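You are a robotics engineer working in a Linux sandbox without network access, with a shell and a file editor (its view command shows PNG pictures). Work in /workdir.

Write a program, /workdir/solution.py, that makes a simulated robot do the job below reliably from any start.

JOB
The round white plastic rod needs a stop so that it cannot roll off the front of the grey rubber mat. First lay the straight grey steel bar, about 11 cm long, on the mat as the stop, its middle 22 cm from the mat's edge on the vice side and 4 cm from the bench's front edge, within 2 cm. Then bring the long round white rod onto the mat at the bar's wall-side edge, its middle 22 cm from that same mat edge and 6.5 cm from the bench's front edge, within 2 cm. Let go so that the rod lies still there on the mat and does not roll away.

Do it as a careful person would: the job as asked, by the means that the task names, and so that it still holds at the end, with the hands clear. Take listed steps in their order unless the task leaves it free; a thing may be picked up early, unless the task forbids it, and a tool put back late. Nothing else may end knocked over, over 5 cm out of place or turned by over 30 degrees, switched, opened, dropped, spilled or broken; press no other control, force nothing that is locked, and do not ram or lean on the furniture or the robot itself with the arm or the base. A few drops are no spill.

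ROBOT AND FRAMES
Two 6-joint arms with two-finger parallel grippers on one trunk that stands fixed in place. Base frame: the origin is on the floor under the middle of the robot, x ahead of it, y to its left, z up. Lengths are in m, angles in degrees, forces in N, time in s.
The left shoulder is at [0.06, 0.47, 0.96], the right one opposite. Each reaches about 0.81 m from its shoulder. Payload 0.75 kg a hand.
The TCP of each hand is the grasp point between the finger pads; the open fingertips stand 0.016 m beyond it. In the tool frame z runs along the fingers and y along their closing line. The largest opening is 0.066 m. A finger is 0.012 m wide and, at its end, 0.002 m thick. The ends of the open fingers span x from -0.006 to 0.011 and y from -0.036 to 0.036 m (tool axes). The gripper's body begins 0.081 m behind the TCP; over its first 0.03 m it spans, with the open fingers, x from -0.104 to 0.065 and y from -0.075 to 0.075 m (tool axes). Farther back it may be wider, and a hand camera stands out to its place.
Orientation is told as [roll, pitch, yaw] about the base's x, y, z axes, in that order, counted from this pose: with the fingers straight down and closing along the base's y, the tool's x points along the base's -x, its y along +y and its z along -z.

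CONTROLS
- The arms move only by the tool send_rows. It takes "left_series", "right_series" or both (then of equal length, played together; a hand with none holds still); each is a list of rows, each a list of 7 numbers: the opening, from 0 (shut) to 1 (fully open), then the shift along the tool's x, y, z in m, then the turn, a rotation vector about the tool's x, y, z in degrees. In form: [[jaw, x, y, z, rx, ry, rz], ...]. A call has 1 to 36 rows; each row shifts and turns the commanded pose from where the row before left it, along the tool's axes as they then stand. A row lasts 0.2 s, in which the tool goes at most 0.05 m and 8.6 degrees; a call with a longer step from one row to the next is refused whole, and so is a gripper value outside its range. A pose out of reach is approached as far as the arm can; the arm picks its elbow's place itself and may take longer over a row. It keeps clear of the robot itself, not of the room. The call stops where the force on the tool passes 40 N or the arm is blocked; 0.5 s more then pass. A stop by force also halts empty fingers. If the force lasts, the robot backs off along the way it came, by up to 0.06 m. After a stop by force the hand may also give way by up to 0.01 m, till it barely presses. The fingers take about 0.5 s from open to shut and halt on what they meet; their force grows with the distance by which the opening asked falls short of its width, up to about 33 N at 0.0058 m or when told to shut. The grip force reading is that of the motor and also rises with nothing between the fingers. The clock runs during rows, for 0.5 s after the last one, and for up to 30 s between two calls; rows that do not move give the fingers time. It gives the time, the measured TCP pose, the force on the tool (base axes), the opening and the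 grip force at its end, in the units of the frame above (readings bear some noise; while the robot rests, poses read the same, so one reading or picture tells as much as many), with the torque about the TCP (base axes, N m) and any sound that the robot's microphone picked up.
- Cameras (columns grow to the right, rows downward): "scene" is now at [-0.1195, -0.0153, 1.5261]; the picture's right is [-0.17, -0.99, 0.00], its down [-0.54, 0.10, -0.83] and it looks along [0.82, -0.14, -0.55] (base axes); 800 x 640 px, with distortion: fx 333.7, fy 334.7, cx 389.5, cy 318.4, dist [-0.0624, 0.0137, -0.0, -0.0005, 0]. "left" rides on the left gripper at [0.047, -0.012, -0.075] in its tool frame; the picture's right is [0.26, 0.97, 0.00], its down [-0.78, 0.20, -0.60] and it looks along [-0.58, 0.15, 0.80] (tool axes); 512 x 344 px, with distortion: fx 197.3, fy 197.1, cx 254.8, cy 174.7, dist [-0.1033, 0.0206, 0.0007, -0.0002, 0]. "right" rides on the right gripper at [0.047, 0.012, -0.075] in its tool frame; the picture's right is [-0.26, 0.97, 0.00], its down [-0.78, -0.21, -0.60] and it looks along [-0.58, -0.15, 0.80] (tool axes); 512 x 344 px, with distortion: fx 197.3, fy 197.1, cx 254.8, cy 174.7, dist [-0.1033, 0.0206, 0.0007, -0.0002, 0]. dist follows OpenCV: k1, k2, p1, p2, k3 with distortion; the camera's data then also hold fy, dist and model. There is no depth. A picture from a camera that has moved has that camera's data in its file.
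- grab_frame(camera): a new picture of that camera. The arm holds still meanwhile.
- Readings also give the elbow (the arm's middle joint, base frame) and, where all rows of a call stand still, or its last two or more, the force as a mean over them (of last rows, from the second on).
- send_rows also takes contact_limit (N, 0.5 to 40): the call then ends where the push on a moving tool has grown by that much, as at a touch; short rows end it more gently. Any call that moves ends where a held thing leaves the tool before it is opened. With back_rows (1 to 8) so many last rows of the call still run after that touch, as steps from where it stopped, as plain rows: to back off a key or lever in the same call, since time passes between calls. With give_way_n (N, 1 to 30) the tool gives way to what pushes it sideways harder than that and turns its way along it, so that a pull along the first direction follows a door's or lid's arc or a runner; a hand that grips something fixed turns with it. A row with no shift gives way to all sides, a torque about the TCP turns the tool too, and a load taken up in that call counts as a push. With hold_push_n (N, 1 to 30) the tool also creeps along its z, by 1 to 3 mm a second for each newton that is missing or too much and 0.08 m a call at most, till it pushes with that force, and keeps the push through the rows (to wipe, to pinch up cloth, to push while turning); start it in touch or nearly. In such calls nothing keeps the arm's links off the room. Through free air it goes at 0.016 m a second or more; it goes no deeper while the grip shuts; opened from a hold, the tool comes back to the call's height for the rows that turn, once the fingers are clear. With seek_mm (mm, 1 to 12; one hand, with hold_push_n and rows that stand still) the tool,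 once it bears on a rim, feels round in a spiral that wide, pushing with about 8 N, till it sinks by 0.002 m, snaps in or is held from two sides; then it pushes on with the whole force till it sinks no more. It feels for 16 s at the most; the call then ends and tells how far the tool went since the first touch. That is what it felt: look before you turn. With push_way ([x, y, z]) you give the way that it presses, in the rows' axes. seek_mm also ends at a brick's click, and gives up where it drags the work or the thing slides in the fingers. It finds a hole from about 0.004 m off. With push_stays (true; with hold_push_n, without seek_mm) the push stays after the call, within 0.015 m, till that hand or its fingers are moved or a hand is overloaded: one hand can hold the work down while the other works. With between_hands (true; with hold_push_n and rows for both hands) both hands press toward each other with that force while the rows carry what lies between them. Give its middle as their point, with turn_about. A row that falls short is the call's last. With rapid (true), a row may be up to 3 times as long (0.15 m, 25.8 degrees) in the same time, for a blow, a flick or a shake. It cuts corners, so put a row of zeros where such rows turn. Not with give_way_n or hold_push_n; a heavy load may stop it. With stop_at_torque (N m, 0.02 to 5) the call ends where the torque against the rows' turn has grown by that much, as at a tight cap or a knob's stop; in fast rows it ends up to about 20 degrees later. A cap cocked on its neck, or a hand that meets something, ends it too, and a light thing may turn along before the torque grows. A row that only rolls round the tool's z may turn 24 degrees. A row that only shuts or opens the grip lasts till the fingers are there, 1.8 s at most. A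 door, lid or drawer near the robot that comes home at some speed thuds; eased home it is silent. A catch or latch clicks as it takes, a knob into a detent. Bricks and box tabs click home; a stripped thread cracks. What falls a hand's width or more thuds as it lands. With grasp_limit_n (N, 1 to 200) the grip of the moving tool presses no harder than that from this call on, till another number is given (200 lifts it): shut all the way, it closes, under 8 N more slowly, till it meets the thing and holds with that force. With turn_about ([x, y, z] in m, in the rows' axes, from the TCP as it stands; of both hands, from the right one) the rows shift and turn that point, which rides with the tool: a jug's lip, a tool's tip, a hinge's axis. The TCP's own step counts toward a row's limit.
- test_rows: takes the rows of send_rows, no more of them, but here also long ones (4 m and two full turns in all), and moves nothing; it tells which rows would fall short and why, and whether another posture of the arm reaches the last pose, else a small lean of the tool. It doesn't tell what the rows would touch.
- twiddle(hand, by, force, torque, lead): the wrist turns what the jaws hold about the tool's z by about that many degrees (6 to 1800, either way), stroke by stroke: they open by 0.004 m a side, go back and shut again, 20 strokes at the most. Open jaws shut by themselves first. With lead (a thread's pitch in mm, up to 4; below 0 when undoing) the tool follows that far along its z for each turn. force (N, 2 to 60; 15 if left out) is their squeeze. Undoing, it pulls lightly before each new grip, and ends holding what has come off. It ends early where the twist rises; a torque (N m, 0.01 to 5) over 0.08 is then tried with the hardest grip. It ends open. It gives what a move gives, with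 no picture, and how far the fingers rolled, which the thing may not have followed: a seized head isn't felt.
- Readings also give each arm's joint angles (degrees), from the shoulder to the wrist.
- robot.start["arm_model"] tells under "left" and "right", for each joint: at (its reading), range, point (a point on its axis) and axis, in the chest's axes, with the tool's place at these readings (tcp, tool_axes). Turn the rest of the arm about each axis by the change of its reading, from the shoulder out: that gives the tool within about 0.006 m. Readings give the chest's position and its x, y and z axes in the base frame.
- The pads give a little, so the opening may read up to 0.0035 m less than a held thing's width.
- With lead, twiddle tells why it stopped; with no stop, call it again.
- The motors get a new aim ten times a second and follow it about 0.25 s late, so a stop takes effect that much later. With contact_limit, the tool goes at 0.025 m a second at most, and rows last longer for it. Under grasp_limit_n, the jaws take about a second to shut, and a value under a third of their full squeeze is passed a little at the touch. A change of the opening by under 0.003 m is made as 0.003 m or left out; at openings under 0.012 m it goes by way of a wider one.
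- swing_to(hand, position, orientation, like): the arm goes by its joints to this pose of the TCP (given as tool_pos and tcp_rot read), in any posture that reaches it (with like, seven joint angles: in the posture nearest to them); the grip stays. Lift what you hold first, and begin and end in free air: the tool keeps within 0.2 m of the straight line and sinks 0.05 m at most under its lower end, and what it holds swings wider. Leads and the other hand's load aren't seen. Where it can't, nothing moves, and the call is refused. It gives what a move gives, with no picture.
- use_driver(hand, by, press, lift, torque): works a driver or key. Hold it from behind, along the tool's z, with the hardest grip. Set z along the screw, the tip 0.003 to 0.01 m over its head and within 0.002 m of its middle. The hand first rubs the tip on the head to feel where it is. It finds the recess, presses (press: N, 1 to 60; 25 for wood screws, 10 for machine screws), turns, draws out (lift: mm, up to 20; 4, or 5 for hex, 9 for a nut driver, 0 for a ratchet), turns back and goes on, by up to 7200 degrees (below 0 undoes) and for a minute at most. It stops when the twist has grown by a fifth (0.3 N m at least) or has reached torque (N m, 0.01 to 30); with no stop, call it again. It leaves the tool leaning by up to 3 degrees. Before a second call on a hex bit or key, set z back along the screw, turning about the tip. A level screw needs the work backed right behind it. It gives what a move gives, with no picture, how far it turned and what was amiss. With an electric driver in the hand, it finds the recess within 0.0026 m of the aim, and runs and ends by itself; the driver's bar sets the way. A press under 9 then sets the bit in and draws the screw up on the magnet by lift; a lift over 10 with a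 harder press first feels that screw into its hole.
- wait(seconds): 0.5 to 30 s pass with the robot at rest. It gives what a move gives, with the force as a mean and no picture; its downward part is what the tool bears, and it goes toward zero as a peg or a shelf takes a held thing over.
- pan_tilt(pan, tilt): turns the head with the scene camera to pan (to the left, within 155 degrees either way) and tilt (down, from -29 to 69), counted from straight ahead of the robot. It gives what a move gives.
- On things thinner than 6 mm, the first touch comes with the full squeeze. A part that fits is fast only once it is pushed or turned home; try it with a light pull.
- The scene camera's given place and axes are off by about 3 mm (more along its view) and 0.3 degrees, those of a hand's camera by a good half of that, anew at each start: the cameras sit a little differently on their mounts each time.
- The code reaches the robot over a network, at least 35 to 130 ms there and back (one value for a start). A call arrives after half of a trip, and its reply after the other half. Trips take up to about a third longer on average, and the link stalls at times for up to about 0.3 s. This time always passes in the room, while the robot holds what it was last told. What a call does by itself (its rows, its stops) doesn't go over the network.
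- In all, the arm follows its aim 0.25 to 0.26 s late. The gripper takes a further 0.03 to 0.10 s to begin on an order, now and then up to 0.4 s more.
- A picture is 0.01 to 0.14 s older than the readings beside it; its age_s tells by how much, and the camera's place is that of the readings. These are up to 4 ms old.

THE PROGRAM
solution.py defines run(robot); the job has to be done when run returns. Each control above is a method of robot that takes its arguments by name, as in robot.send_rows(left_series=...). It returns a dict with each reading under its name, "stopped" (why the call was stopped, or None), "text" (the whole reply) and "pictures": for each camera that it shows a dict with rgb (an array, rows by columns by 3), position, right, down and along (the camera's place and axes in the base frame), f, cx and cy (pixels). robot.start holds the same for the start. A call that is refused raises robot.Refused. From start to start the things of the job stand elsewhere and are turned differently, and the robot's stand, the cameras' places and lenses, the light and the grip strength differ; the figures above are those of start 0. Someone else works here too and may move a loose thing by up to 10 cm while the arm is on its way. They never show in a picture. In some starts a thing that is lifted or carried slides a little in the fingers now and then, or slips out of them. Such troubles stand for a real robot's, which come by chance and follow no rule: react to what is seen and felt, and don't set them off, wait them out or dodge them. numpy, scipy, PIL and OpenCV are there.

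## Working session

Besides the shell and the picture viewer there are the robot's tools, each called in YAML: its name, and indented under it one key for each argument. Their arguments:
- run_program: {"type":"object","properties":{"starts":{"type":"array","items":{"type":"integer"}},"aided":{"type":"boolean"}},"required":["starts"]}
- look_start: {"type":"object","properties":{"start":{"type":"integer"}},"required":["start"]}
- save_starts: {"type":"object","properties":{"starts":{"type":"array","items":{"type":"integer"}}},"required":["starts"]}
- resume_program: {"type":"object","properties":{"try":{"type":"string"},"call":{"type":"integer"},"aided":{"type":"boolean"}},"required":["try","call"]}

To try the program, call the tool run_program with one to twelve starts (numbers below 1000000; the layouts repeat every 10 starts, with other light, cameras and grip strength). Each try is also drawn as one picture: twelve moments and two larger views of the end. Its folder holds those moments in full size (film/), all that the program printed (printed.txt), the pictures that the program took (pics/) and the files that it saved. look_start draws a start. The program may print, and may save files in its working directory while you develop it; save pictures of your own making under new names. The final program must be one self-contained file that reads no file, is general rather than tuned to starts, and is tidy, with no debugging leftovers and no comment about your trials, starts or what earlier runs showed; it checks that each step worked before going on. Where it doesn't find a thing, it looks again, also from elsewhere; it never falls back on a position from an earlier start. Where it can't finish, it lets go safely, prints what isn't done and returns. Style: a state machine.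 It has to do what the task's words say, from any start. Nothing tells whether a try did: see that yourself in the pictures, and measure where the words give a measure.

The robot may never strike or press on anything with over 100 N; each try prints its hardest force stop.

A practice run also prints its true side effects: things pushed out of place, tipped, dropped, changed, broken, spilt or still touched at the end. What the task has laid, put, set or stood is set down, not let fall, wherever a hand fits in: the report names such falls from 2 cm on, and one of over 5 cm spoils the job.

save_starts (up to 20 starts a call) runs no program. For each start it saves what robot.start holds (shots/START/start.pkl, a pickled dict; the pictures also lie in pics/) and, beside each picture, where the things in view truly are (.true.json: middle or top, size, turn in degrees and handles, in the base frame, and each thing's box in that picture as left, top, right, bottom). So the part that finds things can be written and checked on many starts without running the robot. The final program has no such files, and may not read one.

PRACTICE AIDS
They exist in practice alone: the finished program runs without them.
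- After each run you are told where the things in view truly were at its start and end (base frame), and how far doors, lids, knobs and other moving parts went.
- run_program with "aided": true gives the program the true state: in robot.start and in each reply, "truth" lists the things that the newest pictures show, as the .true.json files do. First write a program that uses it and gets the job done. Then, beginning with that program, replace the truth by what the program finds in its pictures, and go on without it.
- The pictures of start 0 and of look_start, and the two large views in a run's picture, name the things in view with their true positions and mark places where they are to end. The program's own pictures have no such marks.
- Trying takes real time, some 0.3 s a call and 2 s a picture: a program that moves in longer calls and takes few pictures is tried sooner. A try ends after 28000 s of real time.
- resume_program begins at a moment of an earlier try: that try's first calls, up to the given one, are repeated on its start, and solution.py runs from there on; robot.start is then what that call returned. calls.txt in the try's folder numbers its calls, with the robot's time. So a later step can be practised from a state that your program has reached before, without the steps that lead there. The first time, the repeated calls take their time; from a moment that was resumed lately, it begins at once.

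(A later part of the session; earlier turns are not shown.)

```bash
cd /workdir && cat src/a_head.py src/b_fit.py
```

```text
"""Lay the steel bar on the rubber mat as a stop, then lay the white rod behind it.

The head camera finds the bench's front edge, the mat, the vice and the two things. A hand camera
guides each grasp and the rod's last millimetres. Where no arm reaches both a thing and its goal,
the thing is laid down midway and taken anew from there, if need be by the other arm.

Bench coordinates: u runs from the front edge to the wall, v from the mat's edge to the vice.
"""
from dataclasses import dataclass, replace
from enum import Enum, auto
from itertools import product
from operator import attrgetter

import cv2
import numpy as np
from scipy.spatial.transform import Rotation

BENCH_Z = 0.880
MAT_Z = 0.888
UP = np.array([0.0, 0.0, 1.0])


@dataclass(frozen=True)
class Thing:
    name: str
    length: float
    width: float
    height: float
    goal: tuple


BAR = Thing("steel bar", 0.115, 0.025, 0.019, (0.043, -0.216))
ROD = Thing("white rod", 0.152, 0.008, 0.008, (0.065, -0.215))

# The gripper, in tool axes.
FULL_OPENING = 0.066
TIP = 0.016
FINGER_WEDGE = np.array([(-0.006, 0, TIP), (0.006, 0, TIP), (-0.006, 0.002, TIP), (0.006, 0.002, TIP),
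                         (-0.021, 0, -0.055), (0.021, 0, -0.055), (-0.021, 0.033, -0.055), (0.021, 0.033, -0.055)])
FINGER_ROOT = np.array([(x, y, z) for x, z in ((0.015, -0.033), (0.025, -0.041), (0.028, -0.066), (-0.020, -0.066))
                        for y in (0.002, 0.040)] + [(0.028, 0.075, -0.066), (-0.020, 0.075, -0.066)])
HAND_BODY = np.array([(x, y, z) for x in (-0.030, 0.030) for y in (-0.075, 0.075) for z in (-0.079, -0.125)])
HAND_CAMERA = np.array([(x, y, z) for x in (0.030, 0.065) for y in (-0.028, 0.028) for z in (-0.062, -0.111)])
HAND_BRACKET = np.array([(x, y, z) for x in (-0.104, 0.0) for y in (-0.028, 0.028) for z in (-0.081, -0.150)])


def other_than(thing):
    return ROD if thing is BAR else BAR


def heading(angle):
    """Level unit vector at this angle from the base's x."""
    return np.stack([np.cos(angle), np.sin(angle), np.zeros_like(angle)], -1)


def line_turn(angle):
    """The smallest turn that does to a line what a turn by this angle does."""
    return (angle + np.pi / 2) % np.pi - np.pi / 2


def turn_about_up(angle):
    return Rotation.from_rotvec(UP * angle).as_matrix()


def box_corners(low, high):
    return np.array([(x, y, z) for x in (low[0], high[0]) for y in (low[1], high[1]) for z in (low[2], high[2])])


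def between_corners(corners, steps=4):
    """Evenly spaced points on the lines between all corners of a convex solid."""
    share = np.linspace(0, 1, steps + 1)[:, None, None, None]
    return (corners[:, None] * share + corners[None] * (1 - share)).reshape(-1, 3)


@dataclass(frozen=True)
class Place:
    """Where a thing is: its middle, the angle of its length, and how well a picture bears that out."""
    middle: np.ndarray
    angle: float
    score: float = 0.0

    @property
    def axis(self):
        return heading(self.angle)

    @property
    def across(self):
        return heading(self.angle + np.pi / 2)

    def corners(self, thing):
        half = np.array([thing.length, thing.width, thing.height]) / 2
        return self.middle + box_corners(-half, half) @ turn_about_up(self.angle).T


# ---------------------------------------------------------------- pictures

class View:
    """One picture with its camera, and the parts of it that are hidden."""

    def __init__(self, picture):
        self.rgb = picture["rgb"].astype(np.float32)
        self.position = np.array(picture["position"], np.float32)
        self.axes = np.array([picture["right"], picture["down"], picture["along"]], np.float32)
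        self.lens = [float(picture["f"]), float(picture.get("fy", picture["f"])),
                     float(picture["cx"]), float(picture["cy"])]
        self.dist = [float(k) for k in picture.get("dist", np.zeros(5))]
        self.clear = np.zeros(self.rgb.shape[:2], np.float32)
        self.clear[3:-3, 3:-3] = 1

    def project(self, points):
        """Pixels of base-frame points; points beside or behind the camera fall far outside."""
        seen = (np.asarray(points, np.float32) - self.position).reshape(-1, 3) @ self.axes.T
        depth = np.maximum(seen[:, 2], 0.45 * np.hypot(seen[:, 0], seen[:, 1]) + 1e-6)
        x, y = seen[:, 0] / depth, seen[:, 1] / depth
        k1, k2, p1, p2, k3 = self.dist
        fx, fy, cx, cy = self.lens
        r2 = x * x + y * y
        gain = 1 + r2 * (k1 + r2 * (k2 + r2 * k3))
        pixels = np.stack([fx * (x * gain + 2 * p1 * x * y + p2 * (r2 + 2 * x * x)) + cx,
                           fy * (y * gain + 2 * p2 * x * y + p1 * (r2 + 2 * y * y)) + cy], -1)
        return pixels.reshape(np.shape(points)[:-1] + (2,))

    def sample(self, image, points):
        """Values of an image at a two-dimensional array of base-frame points."""
        return cv2.remap(image, self.project(points), None, cv2.INTER_LINEAR)

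    def hide(self, corners, margin):
        """Mark what lies behind a convex solid as hidden, with a margin in pixels."""
        hull = cv2.convexHull(np.round(self.project(between_corners(corners))).astype(np.int32))
        cv2.fillConvexPoly(self.clear, hull, 0)
        if margin:
            cv2.polylines(self.clear, [hull], True, 0, 2 * margin)


# How far a fit may stray in rise, pitch and roll.
LYING = (0.0005, 0.005, 0.005)
HELD = (0.002, 0.03, 0.01)
FROM_HAND = (0.004, 0.06, 0.06)


class Outline:
    """Fits the outline of the bar or the rod to the edges in a view.

    A guess is (along, across, turn, rise, pitch, roll), counted from an expected place. The last three
    take up the error of the camera's given pose and the tilt of a thing that is held.
    """
    SAMPLES = 14
    BATCH = 4000

    def __init__(self, view, thing, expected, slack):
        self.view, self.thing, self.expected, self.slack = view, thing, expected, np.array(slack)
        around = expected.middle + np.mgrid[-0.08:0.08:15j, -0.08:0.08:15j, 0:1].reshape(3, 1, -1).T
        shown = view.sample(view.clear, around)[:, 0] > 0.5
        level = max(np.median(view.sample(view.rgb, around)[shown]), 40) if shown.any() else 128
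        red, green, blue = np.moveaxis(view.rgb / np.float32(level), -1, 0)
        self.channels = [blue] if thing is ROD else [(red + green + blue) / 3, 1.5 * (red - blue)]
        self.maps = {}

    def gradients(self, blur):
        """The rod is whiter than all around it, so its edges have a sign. The bar mirrors, so its have none."""
        if blur not in self.maps:
            smooth = [cv2.GaussianBlur(channel, (0, 0), blur) for channel in self.channels]
            gain = 2.5 * np.hypot(blur, 0.9) / 8
            slopes = [(cv2.Sobel(s, -1, 1, 0, scale=gain), cv2.Sobel(s, -1, 0, 1, scale=gain)) for s in smooth]
            if self.thing is ROD:
                layers = [*slopes[0], np.zeros_like(smooth[0])]
            else:
                layers = [sum(s[i] * s[j] for s in slopes) for i, j in ((0, 0), (0, 1), (1, 1))]
            self.maps[blur] = np.dstack(layers + [self.view.clear])
        return self.maps[blur]

    def frames(self, guesses):
        place = self.expected
        middle = place.middle + guesses[:, [0, 1, 3]] @ np.array([place.axis, place.across, UP])
        angles = np.column_stack([place.angle + guesses[:, 2], guesses[:, 4], guesses[:, 5]])
        return middle, np.moveaxis(Rotation.from_euler("ZYX", angles).as_matrix(), -1, 0)

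    def edges(self, guesses):
        """Each edge as (start, end, weight), running clockwise around the thing as the camera sees it."""
        middle, (along, across, up) = self.frames(guesses)
        sight = self.view.position - middle
        half_length = along * self.thing.length / 2
        if self.thing is ROD:
            across = np.cross(sight, along)
            across /= np.linalg.norm(across, axis=1, keepdims=True)
            top = middle
        else:
            top = middle + up * self.thing.height / 2
        half_width = across * self.thing.width / 2
        ring = [top + a * half_length + b * half_width for a, b in ((-1, 1), (1, 1), (1, -1), (-1, -1))]
        edges = []
        for i, outward in enumerate((across, along, -across, -along)):
            start, end = ring[i], ring[(i + 1) % 4]
            weight = np.full(len(guesses), 0.4 if i % 2 else 1.0)
            if self.thing is BAR:
                ray = self.view.position - (start + end) / 2
                facing = np.clip(4 * np.sum(ray * outward, 1) / np.linalg.norm(ray, axis=1) - 0.3, 0, 1)
                drop = up * self.thing.height
                edges.append((start - drop, end - drop, weight * facing / 2))
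                weight = weight * (1 - facing / 2)
            edges.append((start, end, weight))
        return [edge for edge in edges if edge[2].any()]

    def evidence(self, guesses, blur):
        """Up to 1 where a clear edge lies all along the outline, below 0 where there is none; and the share in view."""
        share = np.linspace(0.06, 0.94, self.SAMPLES, dtype=np.float32)[:, None]
        total = shown = 0
        for start, end, weight in self.edges(guesses):
            steps = share if np.linalg.norm(end[0] - start[0]) > 0.05 else share[3:-2:4]
            start, end = start.astype(np.float32)[:, None], end.astype(np.float32)[:, None]
            pixels = self.view.project(start + (end - start) * steps)
            tangent = np.gradient(pixels, axis=1)
            tangent /= np.hypot(tangent[..., 0], tangent[..., 1])[..., None] + 1e-6
            nx, ny = -tangent[..., 1], tangent[..., 0]
            a, b, c, clear = np.moveaxis(cv2.remap(self.gradients(blur), pixels, None, cv2.INTER_LINEAR), -1, 0)
            if self.thing is ROD:
                contrast = np.maximum(a * nx + b * ny, 0)
            else:
                contrast = np.sqrt(np.maximum(a * nx * nx + 2 * b * nx * ny + c * ny * ny, 0))
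            total = total + weight * np.mean(clear * (contrast - 0.08) / (contrast + 0.08), 1)
            shown = shown + weight * np.mean(clear, 1)
        return total / 2.8, shown / 2.8

    def merit(self, guesses, blur, limits):
        """The evidence, less a price for straying that rises steeply beyond the limits."""
        parts = [self.evidence(guesses[i:i + self.BATCH], blur)[0] for i in range(0, len(guesses), self.BATCH)]
        straying = 2 * (guesses[:, :3] / limits) ** 4 + (guesses[:, 3:] / self.slack) ** 2
        return np.concatenate(parts) - 0.01 * straying.sum(1)

    def fit(self, along, across, turn):
        """The best place within these ranges of the expected one."""
        pixel = np.linalg.norm(self.view.position - self.expected.middle) / self.view.lens[0]
        coarse = float(np.clip(0.002 / pixel, 0.8, 2.5))
        step = np.array([0.004, 0.002, 0.004 / self.thing.length])
        ranges = [np.arange(-np.ceil(r / s), np.ceil(r / s) + 1) * s for r, s in zip((along, across, turn), step)]
        grid = np.stack(np.meshgrid(*ranges, [0], [0], [0], indexing="ij"), -1).reshape(-1, 6)
        limits = grid[-1, :3] + step
        merit = self.merit(grid, coarse, limits)
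        random = np.random.default_rng(0)
        results = []
        for _ in range(3):
            seed = grid[np.argmax(merit)]
            merit[np.all(np.abs(grid[:, :3] - seed[:3]) <= 2.5 * step, 1)] = -np.inf
            guess, spread = seed, np.diag(np.r_[step, 0.6 * self.slack] ** 2)
            for blur in [coarse] * 3 + [0.8] * 9:
                guesses = guess + random.standard_normal((300, 6)) @ np.linalg.cholesky(spread).T
                best = guesses[np.argsort(-self.merit(guesses, blur, limits))[:30]]
                spread = 0.25 * spread + 0.75 * (best - guess).T @ (best - guess) / len(best)
                guess = best.mean(0)
            results.append((self.merit(guess[None], 0.8, limits)[0], guess))
        score, guess = max(results, key=lambda result: result[0])
        score /= max(self.evidence(guess[None], 0.8)[1][0], 0.4)
        return Place(self.frames(guess[None])[0][0], self.expected.angle + guess[2], float(score))


class ShadedOutline(Outline):
    """For the bar in the head's camera, where its near face is darker than its top and the surface before it.

    Its far edge can be so faint that, by edges alone, a place one width nearer would fit as well.
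    """

    def merit(self, guesses, blur, limits):
        middle, (along, across, up) = self.frames(guesses)
        near = across * np.sign(np.sum(across * (self.view.position - middle), 1, keepdims=True)) * BAR.width
        lengthwise = np.linspace(-0.35, 0.35, 7)[:, None] * BAR.length * along[:, None]
        top, face, before = (
            self.view.sample(self.channels[0], (middle + out * near + rise * BAR.height * up)[:, None] + lengthwise)
            for out, rise in ((0.0, 0.5), (0.5, 0.0), (0.8, -0.5)))
        too_light = np.mean(face - np.minimum(top, before), 1)
        return super().merit(guesses, blur, limits) - np.clip(2 * too_light, 0, 0.4)
```

```bash
cd /workdir && cat src/c_scene.py
```

```text
# ---------------------------------------------------------------- the bench

@dataclass(frozen=True)
class Bench:
    """The corner where the mat's edge meets the front edge, and the angle of u."""
    corner: np.ndarray
    angle: float

    def point(self, u, v, z):
        return self.corner + np.stack(np.broadcast_arrays(u, v, z), -1) @ turn_about_up(self.angle).T

    def coordinates(self, points):
        return (points - self.corner) @ turn_about_up(self.angle)

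    def surface(self, point):
        return MAT_Z if self.coordinates(point)[1] < 0 else BENCH_Z

    def place(self, thing, u, v):
        """The thing lying here, parallel to the front edge."""
        return Place(self.point(u, v, (MAT_Z if v < 0 else BENCH_Z) + thing.height / 2), self.angle + np.pi / 2)


def plan_view(view, bench, us, vs, z):
    """The picture redrawn from above, rows along u and columns along v, as logarithms of its colours."""
    points = bench.point(us[:, None], vs[None], z)
    return np.log(view.sample(view.rgb, points) + 15), view.sample(view.clear, points) > 0.5


def warmth(photo):
    return photo[..., 0] - photo[..., 2]


def box_means(image, cell):
    """A function that gives, for every cell, the image's mean over a box placed relative to that cell."""
    def mean(u0, u1, v0, v1):
        rows, columns = max(round((u1 - u0) / cell), 1), max(round((v1 - v0) / cell), 1)
        blurred = cv2.blur(image, (columns, rows), anchor=(0, 0))
        return np.roll(blurred, (-round(u0 / cell), -round(v0 / cell)), (0, 1))
    return mean


def distinct(found, position, distance, count):
    """The first few of the found that lie at least this far apart."""
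    kept = []
    for item in found:
        if len(kept) < count and all(np.linalg.norm(position(item) - position(other)) > distance for other in kept):
            kept.append(item)
    return kept


def likely_benches(view):
    """The few spots with warm wood to their left, even grey mat to their right and darkness in front."""
    cell = 0.004
    us, vs = np.arange(0.05, 0.95, cell), np.arange(-1.1, 1.1, cell)
    wood, mat = (0.0, 0.10, 0.0, 0.16), (0.0, 0.08, -0.30, 0.0)
    found = []
    for angle in np.radians([-12, -6, 0, 6, 12]):
        frame = Bench(np.zeros(3), angle)
        photo, shown = plan_view(view, frame, us, vs, BENCH_Z)
        light, warm = box_means(photo.mean(-1), cell), box_means(warmth(photo), cell)
        mottle = np.sqrt(np.maximum(box_means(warmth(photo) ** 2, cell)(*mat) - warm(*mat) ** 2, 0))
        signs = [warm(*wood) - warm(*mat) - 2 * mottle,
                 light(0.0, 0.02, 0.0, 0.16) - light(-0.02, 0.0, 0.0, 0.16),
                 light(0.01, 0.04, -0.30, 0.0) - light(-0.03, 0.0, -0.30, 0.0),
                 box_means(shown.astype(np.float32), cell)(-0.04, 0.10, -0.30, 0.16) > 0.9]
        score = np.prod(np.maximum(signs, 0), 0)
        for i, j in np.argwhere((score == cv2.dilate(score, np.ones((25, 25)))) & (score > 0.02)):
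            found.append((score[i, j], Bench(frame.point(us[i], vs[j], 0.0), angle)))
    return distinct([bench for _, bench in sorted(found, key=lambda item: -item[0])], attrgetter("corner"), 0.1, 4)


def steepest_rise(profiles, positions):
    """Where each column of profiles rises most steeply."""
    return positions[np.argmax(cv2.Sobel(cv2.GaussianBlur(profiles, (1, 0), 1.5), -1, 0, 1, ksize=1), 0)]


def fit_front_edge(view, bench, wooden):
    """The bench turned and shifted onto the line where wood meets darkness, and how many points lie on it."""
    us, vs = np.arange(-0.025, 0.025, 0.001), np.arange(-1.0, 0.9, 0.005)
    photo, shown = plan_view(view, bench, us, vs, BENCH_Z)
    light = photo.mean(-1)
    usable = shown.all(0) & (warmth(photo)[-12:].mean(0) > wooden) & (light[-12:].mean(0) - light[:12].mean(0) > 0.5)
    if usable.sum() < 5:
        return bench, 0
    front = np.column_stack([vs, steepest_rise(light, us)])[usable].astype(np.float32)
    dv, du, v, u = cv2.fitLine(front, cv2.DIST_WELSCH, 0.002, 1e-5, 1e-5).ravel().astype(float)
    support = np.sum(np.abs((front - (v, u)) @ (du, -dv)) < 0.002)
    return Bench(bench.point(u - v * du / dv, 0.0, 0.0), bench.angle - np.arctan(du / dv)), support


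def fit_bench(view, rough):
    """The exact corner near a rough one, or None where the two edges are not there."""
    wooden = wood_threshold(view, rough)
    fits = [fit_front_edge(view, replace(rough, angle=rough.angle + turn), wooden)
            for turn in np.radians(np.arange(-9, 10, 1.5))]
    bench, support = fit_front_edge(view, max(fits, key=lambda fit: fit[1])[0], wooden)
    vs = np.arange(-0.025, 0.025, 0.001)
    edge_z = BENCH_Z if bench.coordinates(view.position)[1] > 0 else MAT_Z
    photo, shown = plan_view(view, bench, np.arange(0.01, 0.12, 0.002), vs, edge_z)
    warm = warmth(photo)
    usable = shown.all(1) & (warm[:, -8:].mean(1) > wooden) & (warm[:, :8].mean(1) < wooden)
    if support < 40 or usable.sum() < 15:
        return None
    side = np.median(steepest_rise(np.ascontiguousarray(warm.T), vs)[usable])
    return replace(bench, corner=bench.point(0.0, side, 0.0))


def find_bench(view):
    return next(filter(None, (fit_bench(view, rough) for rough in likely_benches(view))), None)


def wood_threshold(view, bench):
    return np.mean([warmth(colour) for colour in surface_colours(view, bench)])


def surface_colours(view, bench):
    """The colours of the bare wood and of the mat in this picture."""
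    us = np.arange(0.01, 0.19, 0.004)
    return [np.median(plan_view(view, bench, us, vs, BENCH_Z)[0], (0, 1))
            for vs in (np.arange(0.01, 0.20, 0.004), np.arange(-0.45, -0.02, 0.004))]


class Obstacles:
    """What the hands keep clear of, in bench coordinates: the vice, the can behind it, and the grinder."""

    # From the near edge of the vice's base plate: its plate, jaws, work, body and foot, then the things at the wall.
    AT_VICE = np.array([[(-0.005, 0.000, 0.0), (0.175, 0.200, 0.886)],
                        [(-0.150, 0.030, 0.0), (0.020, 0.170, 1.005)],
                        [(-0.045, 0.070, 0.0), (0.010, 0.125, 1.042)],
                        [(0.020, 0.050, 0.0), (0.170, 0.150, 1.005)],
                        [(0.010, 0.018, 0.0), (0.130, 0.180, 0.910)],
                        [(0.310, -1.000, 0.0), (0.600, 0.500, 1.100)]])
    CAN_U, CAN_RADIUS = 0.300, 0.060
    # From the grinder's handle toward its hose, as (from, to, height, radius): disc, spindle, body, lever, hose.
    ALONG_GRINDER = np.array([(-0.126, -0.124, 0.909, 0.026), (-0.120, -0.060, 0.909, 0.009),
                              (-0.055, 0.070, 0.909, 0.021), (-0.025, 0.075, 0.943, 0.011),
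                              (0.070, 0.330, 0.905, 0.012)])

    def __init__(self, view, bench):
        self.bench = bench
        self.vice = self.find_vice(view)
        self.boxes = self.AT_VICE + (0.0, self.vice, 0.0)
        self.grinder = self.find_grinder(view)

    def find_vice(self, view):
        """Where the bare wood beside the mat ends."""
        vs = np.arange(0.05, 0.50, 0.002)
        photo, _ = plan_view(view, self.bench, np.arange(0.02, 0.17, 0.002), vs, BENCH_Z)
        covered = np.mean(warmth(photo) > wood_threshold(view, self.bench), 0) < 0.25
        return vs[np.argmax(covered)] if covered.any() else vs[-1]

    def find_grinder(self, view):
        """The middle of its purple handle and the direction to its red hose, or None."""
        us, vs = np.arange(0.03, 0.30, 0.003), np.arange(-0.50, 0.15, 0.003)
        photo, shown = plan_view(view, self.bench, us, vs, self.ALONG_GRINDER[0, 2])
        red, green, blue = np.moveaxis(photo - surface_colours(view, self.bench)[1], -1, 0)
        cells = np.stack(np.meshgrid(us, vs, indexing="ij"), -1)
        purple = cells[shown & (red - green > 0.25) & (blue - green > 0.12) & (red - blue < 0.45)]
        if len(purple) < 80:
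            return None
        handle = np.median(purple, 0)
        hose = cells[shown & (red - green > 0.6) & (red - blue > 0.6)] - handle
        hose = hose[np.abs(np.linalg.norm(hose, axis=1) - 0.20) < 0.05]
        return (handle, np.median(hose, 0) / np.linalg.norm(np.median(hose, 0))) if len(hose) > 30 else None

    def clearance(self, points):
        """The least distance of these base-frame points from the obstacles, below 0 inside of one."""
        points = self.bench.coordinates(points)[:, None]
        beyond = np.maximum(self.boxes[:, 0] - points, points - self.boxes[:, 1])
        least = np.min(np.linalg.norm(np.maximum(beyond, 0), axis=-1) + np.minimum(beyond.max(-1), 0))
        least = min(least, np.linalg.norm(points[..., :2] - (self.CAN_U, self.vice), axis=-1).min() - self.CAN_RADIUS)
        if self.grinder is None:
            return least
        (handle, (du, dv)), (first, last, height, radius) = self.grinder, self.ALONG_GRINDER.T
        along, aside = (points[..., :2] - handle) @ (du, dv), (points[..., :2] - handle) @ (dv, -du)
        squares = (along - np.clip(along, first, last)) ** 2 + aside ** 2 + (points[..., 2] - height) ** 2
        return min(least, np.min(np.sqrt(squares) - radius))


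def rod_score(blue, grey, cell):
    """How well a thin white line of the rod's length, lying along the rows among grey things, fits each cell."""
    half = ROD.length / 2
    blue, grey = box_means(blue, cell), box_means(grey, cell)
    beside = np.maximum(blue(-0.012, -0.008, 0, cell), blue(0.010, 0.014, 0, cell))
    ridge = box_means(np.clip((blue(-cell, 2 * cell, 0, cell) - beside) / 0.12, 0, 1), cell)
    beyond = (ridge(0, cell, half + 0.006, half + 0.036) + ridge(0, cell, -half - 0.036, -half - 0.006)) / 2
    calm = np.maximum(grey(-0.040, -0.010, -half, half), grey(0.010, 0.040, -half, half))
    return (ridge(0, cell, -half, half) - beyond) * calm ** 2


def bar_score(odd, grey, cell):
    """How well a grey strip of the bar's size, lying along the rows with bare surface around, fits each cell."""
    half = BAR.length / 2
    steel, odd = box_means(odd * grey, cell), box_means(odd, cell)
    around = [(-0.040, -0.026, -half, half), (0.024, 0.038, -half, half),
              (-0.016, 0.016, half + 0.008, half + 0.028), (-0.016, 0.016, -half - 0.028, -half - 0.008)]
    return steel(-0.018, 0.018, -half, half) - np.mean([odd(*box) for box in around], 0)


def likely_places(view, bench, vice, thing):
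    """The few places between the vice and the middle of the mat that look most like the thing."""
    cell, size = 0.002, 440
    steps = (np.arange(size) - size / 2) * cell
    square = Bench(bench.point(0.10, -0.06, 0.0), bench.angle)
    photo, _ = plan_view(view, square, steps, steps, (BENCH_Z + MAT_Z + thing.height) / 2)
    u, v, _ = np.moveaxis(bench.coordinates(square.point(steps[:, None], steps[None], 0.0)), -1, 0)
    wood, mat = surface_colours(view, bench)
    change = photo - np.where(v[..., None] > 0, wood, mat)
    odd = np.clip((np.hypot(change.mean(-1), 1.3 * warmth(change)) - 0.08) / 0.12, 0, 1)
    light, warm = (photo - mat).mean(-1), warmth(photo - mat)
    grey = (np.abs(warm - 0.18) < 0.3) & (np.abs((photo - mat)[..., 1] - light) < 0.06)
    grey &= (light > -0.5) & (light < (0.5 if thing is ROD else 0.9))  # The bar's top may glare.
    allowed = (u > 0.01) & (u < 0.26) & (v > -0.40) & (v < vice)
    layers = np.dstack([photo[..., 2] if thing is ROD else odd, grey, allowed]).astype(np.float32)
    found = []
    for turn in np.arange(-90, 90, 2.0):
        frame = replace(square, angle=bench.angle + np.radians(turn))
        turned = cv2.warpAffine(layers, cv2.getRotationMatrix2D((size / 2, size / 2), -turn, 1), (size, size))
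        look, grey, allowed = cv2.split(turned)
        score = (rod_score if thing is ROD else bar_score)(look, grey, cell) * allowed
        for i, j in np.argwhere((score == cv2.dilate(score, np.ones((15, 31)))) & (score > 0.15)):
            point = frame.point(steps[i], steps[j], 0.0)
            point[2] = bench.surface(point) + thing.height / 2
            found.append(Place(point, frame.angle + np.pi / 2, score[i, j]))
    return distinct(sorted(found, key=lambda place: -place.score), attrgetter("middle"), 0.05, 4)


def find_thing(view, bench, vice, thing, behind=None):
    """The likely place whose outline fits best, or None. The bar may hide some of a rod that lies behind it."""
    likely = likely_places(view, bench, vice, thing)
    if behind:
        view.hide(behind.corners(BAR), 0)
    outline, ranges, least_score = ((Outline, (0.03, 0.008, 0.08), 1.3) if thing is ROD
                                    else (ShadedOutline, (0.02, 0.018, 0.55), 0.92))
    found = []
    for guess in likely:
        place = outline(view, thing, guess, LYING).fit(*ranges)
        if place.score > 0.35 and bench.coordinates(place.middle)[0] > 0.012:
            found.append(replace(place, score=place.score + guess.score))
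    best = max(found, key=lambda place: place.score, default=None)
    return best if best and best.score > least_score else None
```

```bash
cd /workdir && cat src/d_arm.py src/e_plan.py
```

```text
# ---------------------------------------------------------------- the arms

SIGN = {"left": 1, "right": -1}
FINGERS_DOWN = np.diag([-1.0, 1.0, -1.0])
ARM_LINK = 0.303
FOREARM_RADIUS = 0.032
WRIST_TO_TCP = 0.200
TRANSIT_Z = 1.110

# From shoulder to wrist. With the arm any straighter, its joints' friction reads as a force that stops it.
REACH = 0.578
REACH_WITH_BAR = 0.570


class Setback(Exception):
    """A step did not work as it should."""


@dataclass(frozen=True)
class Pose:
    position: np.ndarray
    axes: np.ndarray

    @property
    def wrist(self):
        return self.position - WRIST_TO_TCP * self.axes[:, 2]

    def shifted(self, shift):
        return Pose(self.position + shift, self.axes)

    def at_height(self, z):
        return self.shifted(UP * (z - self.position[2]))

    def points(self, in_tool_axes):
        return self.position + in_tool_axes @ self.axes.T

    def offset_to(self, other):
        """Shift and rotation vector, in base axes."""
        return np.r_[other.position - self.position, cv2.Rodrigues(other.axes @ self.axes.T)[0].ravel()]

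    def line_to(self, other, shift, turn):
        """Evenly spaced poses up to the other one, no farther apart than this shift and turn."""
        offset = self.offset_to(other)
        count = int(max(np.linalg.norm(offset[:3]) / shift, np.linalg.norm(offset[3:]) / turn)) + 1
        return [Pose(self.position + offset[:3] * share, cv2.Rodrigues(offset[3:] * share)[0] @ self.axes)
                for share in np.arange(1, count + 1) / count]


class Rig:
    """The robot and its newest readings."""

    def __init__(self, robot):
        self.robot, self.reading = robot, robot.start

    def do(self, control, **arguments):
        try:
            self.reading = getattr(self.robot, control)(**arguments)
        except self.robot.Refused as refusal:
            raise Setback(f"{control} was refused: {refusal}") from None

    def view(self, camera):
        return View(self.robot.grab_frame(camera=camera)["pictures"][camera])


class Arm:
    """Moves one hand to within about two millimetres in spite of its soft, sticky joints.

    A joint starts to move only once its command leads it by some lag, which depends on the way it is to go.
    Every move adds that lag to the command, and corrects its estimate from where the joints came to rest.
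    """
    # The lag of each joint: from friction alone, and for each metre of lever from friction, own weight and the bar.
    SLACK = np.radians([0.13, 0.30, 0.28, 0.10, 0.16, 0.13])
    DRAG = np.radians([0.0, 1.6, 0.0, 0.0, 0.0, 0.0])
    SAG = np.radians([0.0, 2.65, 1.5, 0.0, 0.0, 0.0])
    BAR_SAG = np.radians([0.0, 1.35, 0.7, 0.0, 0.9, 0.0])
    # A joint is left where it is over a smaller error than this.
    STILL = np.radians([0.05, 0.06, 0.08, 0.15, 0.12, 0.15])
    TURN_BACK = np.radians([0.08, 0.15, 0.18, 0.25, 0.25, 0.25])

    def __init__(self, rig, side):
        self.rig, self.side = rig, side
        start = rig.reading
        model = start["arm_model"][side]
        chest = Pose(np.array(start["chest position"]), np.array(start["chest axes"]).T)
        self.real_joints = np.linalg.norm(model["axis"], axis=1) > 0.5
        self.model_angles = np.radians(model["at"])[self.real_joints]
        self.pivots = chest.points(np.array(model["point"])[self.real_joints])
        hinges = np.array(model["axis"])[self.real_joints] @ chest.axes.T
        self.hinges = hinges / np.linalg.norm(hinges, axis=1, keepdims=True)
        self.model_tool = Pose(chest.points(np.array(model["tcp"])),
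                               Rotation.from_matrix(chest.axes @ np.array(model["tool_axes"]).T).as_matrix())
        self.shoulder = self.pivots[1]
        self.aim = self.pose
        self.jaw = 1.0
        self.parked = False
        self.way = np.zeros(6)
        self.learned = np.zeros((2, 6))
        self.lifting_reach = REACH_WITH_BAR

    def read(self, name):
        return self.rig.reading[f"{self.side}_{name}"]

    @property
    def pose(self):
        turn = Rotation.from_euler("xyz", self.read("tcp_rot"), degrees=True).as_matrix()
        return Pose(np.array(self.read("tool_pos"), float), turn @ FINGERS_DOWN)

    @property
    def opening(self):
        return self.read("grip_width")

    def forward(self, angles):
        """The tool's pose at these joint angles, and its Jacobian."""
        turn, shift, pivots, hinges = np.eye(3), np.zeros(3), [], []
        for hinge, pivot, angle in zip(self.hinges, self.pivots, angles - self.model_angles):
            pivots.append(turn @ pivot + shift)
            hinges.append(turn @ hinge)
            joint = cv2.Rodrigues(hinge * angle)[0]
            turn, shift = turn @ joint, shift + turn @ (pivot - joint @ pivot)
        pose = Pose(turn @ self.model_tool.position + shift, turn @ self.model_tool.axes)
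        return pose, np.hstack([np.cross(hinges, pose.position - np.array(pivots)), hinges]).T

    def angles_for(self, pose, near=None):
        angles = np.radians(self.read("joint angles"))[self.real_joints] if near is None else near
        for _ in range(40):
            reached, jacobian = self.forward(angles)
            error = reached.offset_to(pose)
            if np.abs(error).max() < 1e-5:
                break
            step = np.linalg.solve(jacobian.T @ jacobian + 1e-6 * np.eye(6), jacobian.T @ error)
            angles = angles + step * min(1, 0.2 / np.abs(step).max())
        return angles

    def lag(self, angles, way):
        """How far each command has to lead its joint, if that is to go this way (1, -1, or between to rest)."""
        lever = self.forward(angles)[1][2]
        sag = lever * (self.SAG + self.BAR_SAG * self.holds(BAR))
        learned = self.learned[0] * (1 + way) / 2 + self.learned[1] * (1 - way) / 2
        return sag + way * (self.SLACK + self.DRAG * np.abs(lever)) + learned

    def elbow_for(self, pose):
        """Upper arm and forearm are of one length, and the elbow stands above the line between their ends."""
        half = (pose.wrist - self.shoulder) / 2
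        upward = UP - half * half[2] / (half @ half)
        return self.shoulder + half + upward * np.sqrt(max(ARM_LINK ** 2 - half @ half, 0) / (upward @ upward))

    def stretch(self, pose):
        """From shoulder to wrist, once the hand has lifted a thing from this pose."""
        return np.linalg.norm(pose.wrist + 0.03 * UP - self.shoulder)

    def within_reach(self, pose, spare=0.0):
        """The pose, drawn level toward the shoulder as far as needed."""
        reach = (REACH_WITH_BAR if self.holds(BAR) else REACH) - spare
        arm = pose.wrist - self.shoulder
        excess = 1 - np.sqrt(reach ** 2 - arm[2] ** 2) / np.linalg.norm(arm[:2])
        return pose.shifted(-max(excess, 0) * arm * [1, 1, 0])

    def send(self, aims):
        rows = []
        for aim in aims:
            for step in self.aim.line_to(aim, 0.048, np.radians(8.3)):
                shift, turn = self.aim.offset_to(step).reshape(2, 3) @ self.aim.axes
                rows.append([self.jaw, *shift.tolist(), *np.degrees(turn).tolist()])
                self.aim = step
        for first in range(0, len(rows), 36):
            self.rig.do("send_rows", **{f"{self.side}_series": rows[first:first + 36]})
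            if self.rig.reading["stopped"]:
                self.aim = self.pose
                raise Setback(f"the {self.side} arm was stopped: {self.rig.reading['stopped']}")

    def move(self, goal, pace=0.025, free=True, start=None):
        """Go straight to the goal, by pace metres a row. Only a move through free air teaches the lags."""
        start = start or self.pose
        angles = self.angles_for(start)
        lag = self.angles_for(self.aim) - angles
        turn_back = self.TURN_BACK if free else 3 * self.TURN_BACK
        moved, aims = np.zeros(6, bool), []
        for pose in start.line_to(self.within_reach(goal), pace, np.radians(5)):
            target = self.angles_for(pose, angles)
            way = np.sign(target - angles)
            moving = np.abs(target - angles) > np.where(way == self.way, self.STILL, turn_back)
            moved |= moving
            self.way = np.where(moving, way, self.way)
            lag = np.where(moving, self.lag(target, way), lag)
            if not aims:
                aims.append(self.forward(angles + lag)[0])
            angles = np.where(moving, target, angles)
            aims.append(self.forward(angles + lag)[0])
        self.send(aims + aims[-1:])
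        if free:
            surprise = np.clip(angles - self.angles_for(self.pose), -0.012, 0.012) * moved
            self.learned += 0.4 * surprise * [self.way > 0, self.way < 0]

    def settle(self, goal, tolerance, pace=0.012):
        """Move, then correct until the hand is within the tolerance or will get no nearer."""
        goal = self.within_reach(goal)
        for _ in range(4):
            self.move(goal, pace)
            error = np.linalg.norm(self.pose.offset_to(goal) * [1, 1, 0.4, 0.06, 0.06, 0.06])
            if error < tolerance:
                return
        if error > tolerance + 0.007:
            raise Setback(f"the {self.side} hand does not get to its place")

    def lower_to_touch(self, lowest):
        """Step straight down toward this pose until the hand sinks no more, then take the push off it."""
        step = 0.003
        self.way = np.sign(self.angles_for(self.pose.shifted(-step * UP)) - self.angles_for(self.pose))
        for z in np.arange(self.pose.position[2] - step, lowest.position[2], -step):
            before = self.pose.position[2]
            self.move(lowest.at_height(z), free=False)
            short, sunk = self.pose.position[2] - z, before - self.pose.position[2]
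            if short > 0.0065 or (short > 0.004 and sunk < 0.001):
                angles = self.angles_for(self.pose)
                self.send([self.forward(angles + self.lag(angles, 0.3 * self.way))[0]] * 2)
                return
        raise Setback("the hand found nothing to rest on")

    def touch_down(self, pose):
        """Come down on a pose whose true height may differ from its reading by a good centimetre."""
        self.settle(pose.shifted(0.018 * UP), 0.002)
        self.lower_to_touch(pose.shifted(-0.025 * UP))

    def slide(self, poses):
        """Aim at poses that lie below what the hand rests on, so that it presses all the way."""
        for start, goal in zip([self.pose] + poses, poses):
            self.move(goal, pace=0.007, free=False, start=self.within_reach(start))

    def rise(self, height):
        self.move(self.pose.shifted(height * UP), pace=0.007)

    def set_opening(self, opening):
        self.jaw = float(np.clip(opening / FULL_OPENING, 0, 1))
        self.send([self.aim] * 2)

    def ease_opening(self, opening):
        """Change the opening slowly, so that what a finger pushes gains no speed."""
        count = int(abs(opening - self.jaw * FULL_OPENING) / 0.0032) or 1
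        jaws = np.linspace(self.jaw, opening / FULL_OPENING, count + 1)[1:].tolist()
        self.rig.do("send_rows", **{f"{self.side}_series": [[jaw] + [0.0] * 6 for jaw in jaws]})
        self.jaw = jaws[-1]

    def park(self):
        """Rise and go out of the head camera's way. The last swing makes the command known exactly."""
        if self.parked:
            return
        if self.pose.position[2] < TRANSIT_Z - 0.02:
            self.move(self.within_reach(self.pose.at_height(TRANSIT_Z), 0.015))
        yaw = -90.0 * SIGN[self.side]
        park = Pose(self.shoulder + (0.22, 0.0, 0.18), turn_about_up(np.radians(yaw)) @ FINGERS_DOWN)
        self.jaw = 1.0
        self.move(park, pace=0.04)
        self.rig.do("swing_to", hand=self.side, position=park.position.tolist(), orientation=[0.0, 0.0, yaw])
        self.aim = self.pose if self.rig.reading["stopped"] else park
        self.way = np.zeros(6)
        self.parked = True

    def holds(self, thing):
        return self.jaw == 0 and -0.0045 < self.opening - thing.width < 0.4 * thing.height

    def held_corners(self, thing, lean):
        """A box around wherever along its length a held thing may be."""
        half = np.array([0.8 * thing.length, thing.width / 2, thing.height / 2 + 0.002])
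        level = Rotation.from_euler("Y", lean).apply(box_corners(-half, half))
        return self.pose.points(level + (0, 0, TIP - thing.height / 2))

    def view(self, camera=None):
        """A picture, by default of the hand's own camera, with the fingers hidden."""
        view = self.rig.view(camera or self.side)
        for part in finger_parts(FINGER_WEDGE, self.opening) + finger_parts(FINGER_ROOT, self.opening):
            view.hide(self.pose.points(part), 1 if camera else 4)
        return view


def finger_parts(part, opening):
    """This part of both fingers, in tool axes."""
    return [(part + (0, opening / 2, 0)) * (1, side, 1) for side in (1, -1)]


# ---------------------------------------------------------------- planning

# The u at which things are carried past the bar's place.
LANE = 0.079


@dataclass(frozen=True)
class Grip:
    """How a hand holds a thing: leaning and off its middle toward the arm's own side, and tilted across it."""
    side: str
    lean: float
    offset: float
    tilt: float

    def facing(self, place):
        """The same place, with its axis pointing to the arm's own side."""
        own = SIGN[self.side] * np.pi / 2
        return replace(place, angle=own + line_turn(place.angle - own))

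    def pose(self, thing, place):
        """The fingers around the thing, with their tips on the surface that it lies on."""
        axes = (turn_about_up(place.angle + np.pi) @ FINGERS_DOWN
                @ Rotation.from_euler("XY", [self.tilt, -self.lean]).as_matrix())
        below = thing.height / 2 - 0.006 * abs(np.sin(self.lean)) - thing.width / 2 * abs(np.sin(self.tilt))
        tips = place.middle + (self.offset - below * np.tan(self.lean)) * place.axis - below * UP
        return Pose(tips - TIP * axes[:, 2], axes)

    def reach(self, thing):
        return REACH_WITH_BAR if thing is BAR else REACH

    @property
    def awkwardness(self):
        return (np.degrees(self.lean) / 25) ** 4 + (self.offset / 0.05) ** 2 + (np.degrees(self.tilt) / 6) ** 2

    @property
    def is_steep(self):
        return abs(self.tilt) > np.radians(12)

    def can_lift(self, thing):
        """A steep grip, or one at the heavy bar's end, is only good for drawing the thing along the bench."""
        return not self.is_steep and (thing is ROD or self.offset == 0)


class Hook(Grip):
    """The shut fingertips behind a thing's far edge. They may tilt much more than a grip, and so reach farther."""

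    def pose(self, thing, place):
        axes = super().pose(thing, place).axes
        beyond = (thing.width / 2 + 0.007) * place.across * np.sign(place.across @ axes[:, 2])
        tips = place.middle + self.offset * place.axis + beyond + thing.height / 2 * UP
        return Pose(tips - TIP * axes[:, 2], axes)

    def reach(self, thing):
        return REACH

    @property
    def awkwardness(self):
        return (np.degrees(self.lean) / 25) ** 2 + (self.offset / 0.03) ** 2 + (np.degrees(self.tilt) / 30) ** 2


@dataclass(frozen=True)
class Station:
    """A place with, for each arm and each hold, the easiest grip there, its strain and whether it can lift."""
    place: Place
    grips: tuple
    strains: np.ndarray
    lifts: np.ndarray


@dataclass(frozen=True)
class Move:
    """One carry by one arm."""
    cost: float
    pick: Grip
    put: Grip
    source: Place
    target: Place


class Planner:
    """Chooses the arm and its grip, and places to grip anew or change hands where one grip cannot do it all."""
    EACH_MOVE = 5.0
    FINGER_ROOM = 0.005
    LEANS = np.radians(np.r_[-20:12:4, 12:41:2])
    TILTS = np.radians([0, -3, 3, -6, 6, -10, 10, -14, 14, -18, 18, -22, 22, -26, 26])

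    def __init__(self, obstacles, arms, thing, places):
        self.obstacles, self.bench, self.arms, self.thing = obstacles, obstacles.bench, arms, thing
        self.neighbour = places[other_than(thing)]
        self.holds = list(product(SIGN, self.LEANS, (0.0, 0.02, 0.04) if thing is ROD else (0.0, 0.035)))
        wrist = box_corners((-0.035, -0.035, -0.125), (0.035, 0.035, -0.230))
        fingers = finger_parts(FINGER_WEDGE, thing.width + 2 * self.FINGER_ROOM)
        parts = [between_corners(part, 5) for part in fingers]
        parts += [between_corners(part, 2) for part in (HAND_BODY, HAND_CAMERA, HAND_BRACKET, wrist)]
        self.hand = np.unique(np.vstack(parts).round(4), axis=0)

    def gap(self, place):
        """The free space between the thing, lying here, and the other one."""
        if self.neighbour is None:
            return np.inf
        lines = [p.middle[:2] + np.linspace(-0.5, 0.5, 80)[:, None] * (t.length - t.width / 2) * p.axis[:2]
                 for t, p in ((self.thing, place), (other_than(self.thing), self.neighbour))]
        return np.linalg.norm(lines[0][:, None] - lines[1], axis=-1).min() - (BAR.width + ROD.width) / 2

    def clearance(self, arm, pose):
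        """The least distance of the hand and the forearm from the obstacles."""
        forearm = np.linspace(pose.wrist, arm.elbow_for(pose), 20)
        return min(self.obstacles.clearance(pose.points(self.hand)), self.obstacles.clearance(forearm) - FOREARM_RADIUS)

    def strain(self, grip, place, bound=np.inf):
        """How awkward a grip is: far from upright, at the mat's edge, at the end of the reach or near an obstacle."""
        strain = grip.awkwardness
        if strain >= bound:
            return np.inf
        arm, pose = self.arms[grip.side], grip.pose(self.thing, grip.facing(place))
        middle, tips = self.bench.coordinates(np.array([place.middle, pose.points(TIP * UP)]))[:, 1]
        stretch = arm.stretch(pose)
        spare = grip.reach(self.thing) - stretch
        too_heavy = self.thing is BAR and grip.can_lift(BAR) and stretch > arm.lifting_reach
        strain += 4 * (tips * np.sign(middle) < 0.015) + (max(0.02 - spare, 0) / 0.008) ** 2 + 20 * too_heavy
        if strain >= bound or not 0 < spare < 0.37:
            return np.inf
        clearance = self.clearance(arm, pose)
        return strain + (max(0.02 - clearance, 0) / 0.006) ** 2 if clearance > -0.003 else np.inf

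    def easiest(self, grips, place):
        """The least strain among these grips, and the grip that has it or None."""
        least, easiest = np.inf, None
        for grip in grips:
            strain = self.strain(grip, place, least)
            if strain < least:
                least, easiest = strain, grip
        return least, easiest

    def station(self, place, most_tilt):
        tilts = self.TILTS[np.abs(self.TILTS) <= np.radians(most_tilt)]
        strains, grips = zip(*(self.easiest([Grip(*hold, tilt) for tilt in tilts], place) for hold in self.holds))
        lifts = [grip is not None and grip.can_lift(self.thing) for grip in grips]
        return Station(place, grips, np.array(strains), np.array(lifts))

    def carry(self, start, end, may_draw=False):
        """The best carry by one arm. The thing stays level only if the hold is the same at both ends."""
        costs = self.EACH_MOVE + start.strains + end.strains + np.where(start.lifts, 0, 1 if may_draw else np.inf)
        best = np.argmin(costs)
        return Move(costs[best], start.grips[best], end.grips[best], start.place, end.place)

    def first_move(self, source, goal):
        """The first carry of the easiest way from the source to the goal in up to three carries, or None."""
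        start, stations = self.station(source, 26), [self.station(goal, 6)]
        if self.carry(start, stations[0]).cost > 2 * self.EACH_MOVE:
            stations += [self.station(place, 10) for place in self.midway_places(source)]
        costs = np.array([[self.carry(a, b).cost for b in stations] for a in stations])
        costs[0, 0] = 0
        to_go = np.min(costs + costs[:, 0], 1)
        moves = [self.carry(start, station, self.may_draw(source, station.place)) for station in stations]
        totals = to_go + [move.cost for move in moves]
        if not np.isfinite(totals.min()):
            return self.fetch(source) if self.thing is BAR else None
        best = moves[np.argmin(totals)]
        return replace(best, source=best.pick.facing(best.source), target=best.put.facing(best.target))

    def fetch(self, source):
        """The move that hooks the bar and draws it toward the front edge, or None."""
        target = replace(source, middle=source.middle - 0.05 * heading(self.bench.angle))
        if self.gap(target) < 0.03 or self.bench.coordinates(target.middle)[0] < LANE:
            return None
        tilts = np.radians(np.r_[-52:-20:3, 22:53:3])
        hooks = [Hook(*hook) for hook in product(SIGN, self.LEANS, (0.0, -0.02, 0.02, 0.035), tilts)]
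        hooks = [hook for hook in hooks if np.isfinite(self.strain(hook, source))]
        costs = [self.strain(hook, source) + self.strain(hook, target) for hook in hooks]
        if not np.isfinite(costs).any():
            return None
        hook = hooks[np.argmin(costs)]
        return Move(min(costs), hook, hook, hook.facing(source), hook.facing(target))

    def midway_places(self, source):
        """Places where the thing lies flat, wholly on the wood or mostly on the mat, with room for the fingers."""
        on_wood = self.thing.length / 2 + 0.012
        vs = np.r_[on_wood + 0.03, on_wood, -0.025 - np.arange(5) * 0.025]
        for u, v in product(0.034 + np.arange(6) * 0.012, vs):
            place = self.bench.place(self.thing, u, v)
            if np.linalg.norm(place.middle - source.middle) > 0.02 and self.gap(place) > 0.016:
                yield place

    def route(self, source, target):
        """The places that the carried thing passes: across into a free lane, along it, and on to the target.

        A bar from far back first lines up with the passage between the grinder's disc and the vice's plate.
        """
        (u, v, _), (to_u, to_v, _) = self.bench.coordinates(np.array([source.middle, target.middle]))
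        if self.thing is BAR:
            lane, passage = np.clip(u, to_u, max(to_u, LANE)), self.obstacles.vice - BAR.length / 2 - 0.03
            stops = [(u, passage), (lane, passage)] if u > 0.14 and v > 0 else [(lane, v)]
            stops += [(lane, max(to_v, min(v, -0.07))), (to_u, to_v)]
        else:
            stops = [(max(to_u, LANE), v), (max(to_u, LANE), to_v), (to_u, to_v)]
        return [replace(self.bench.place(self.thing, *stop), angle=target.angle) for stop in stops]

    def may_draw(self, source, target):
        """Whether the route goes neither up onto the mat nor across the other thing."""
        ends = [source] + self.route(source, target)
        passed = [replace(b, middle=middle)
                  for a, b in zip(ends, ends[1:]) for middle in np.linspace(a.middle, b.middle, 6)]
        return target.middle[2] < source.middle[2] + 0.004 and all(self.gap(place) > 0.004 for place in passed)
```

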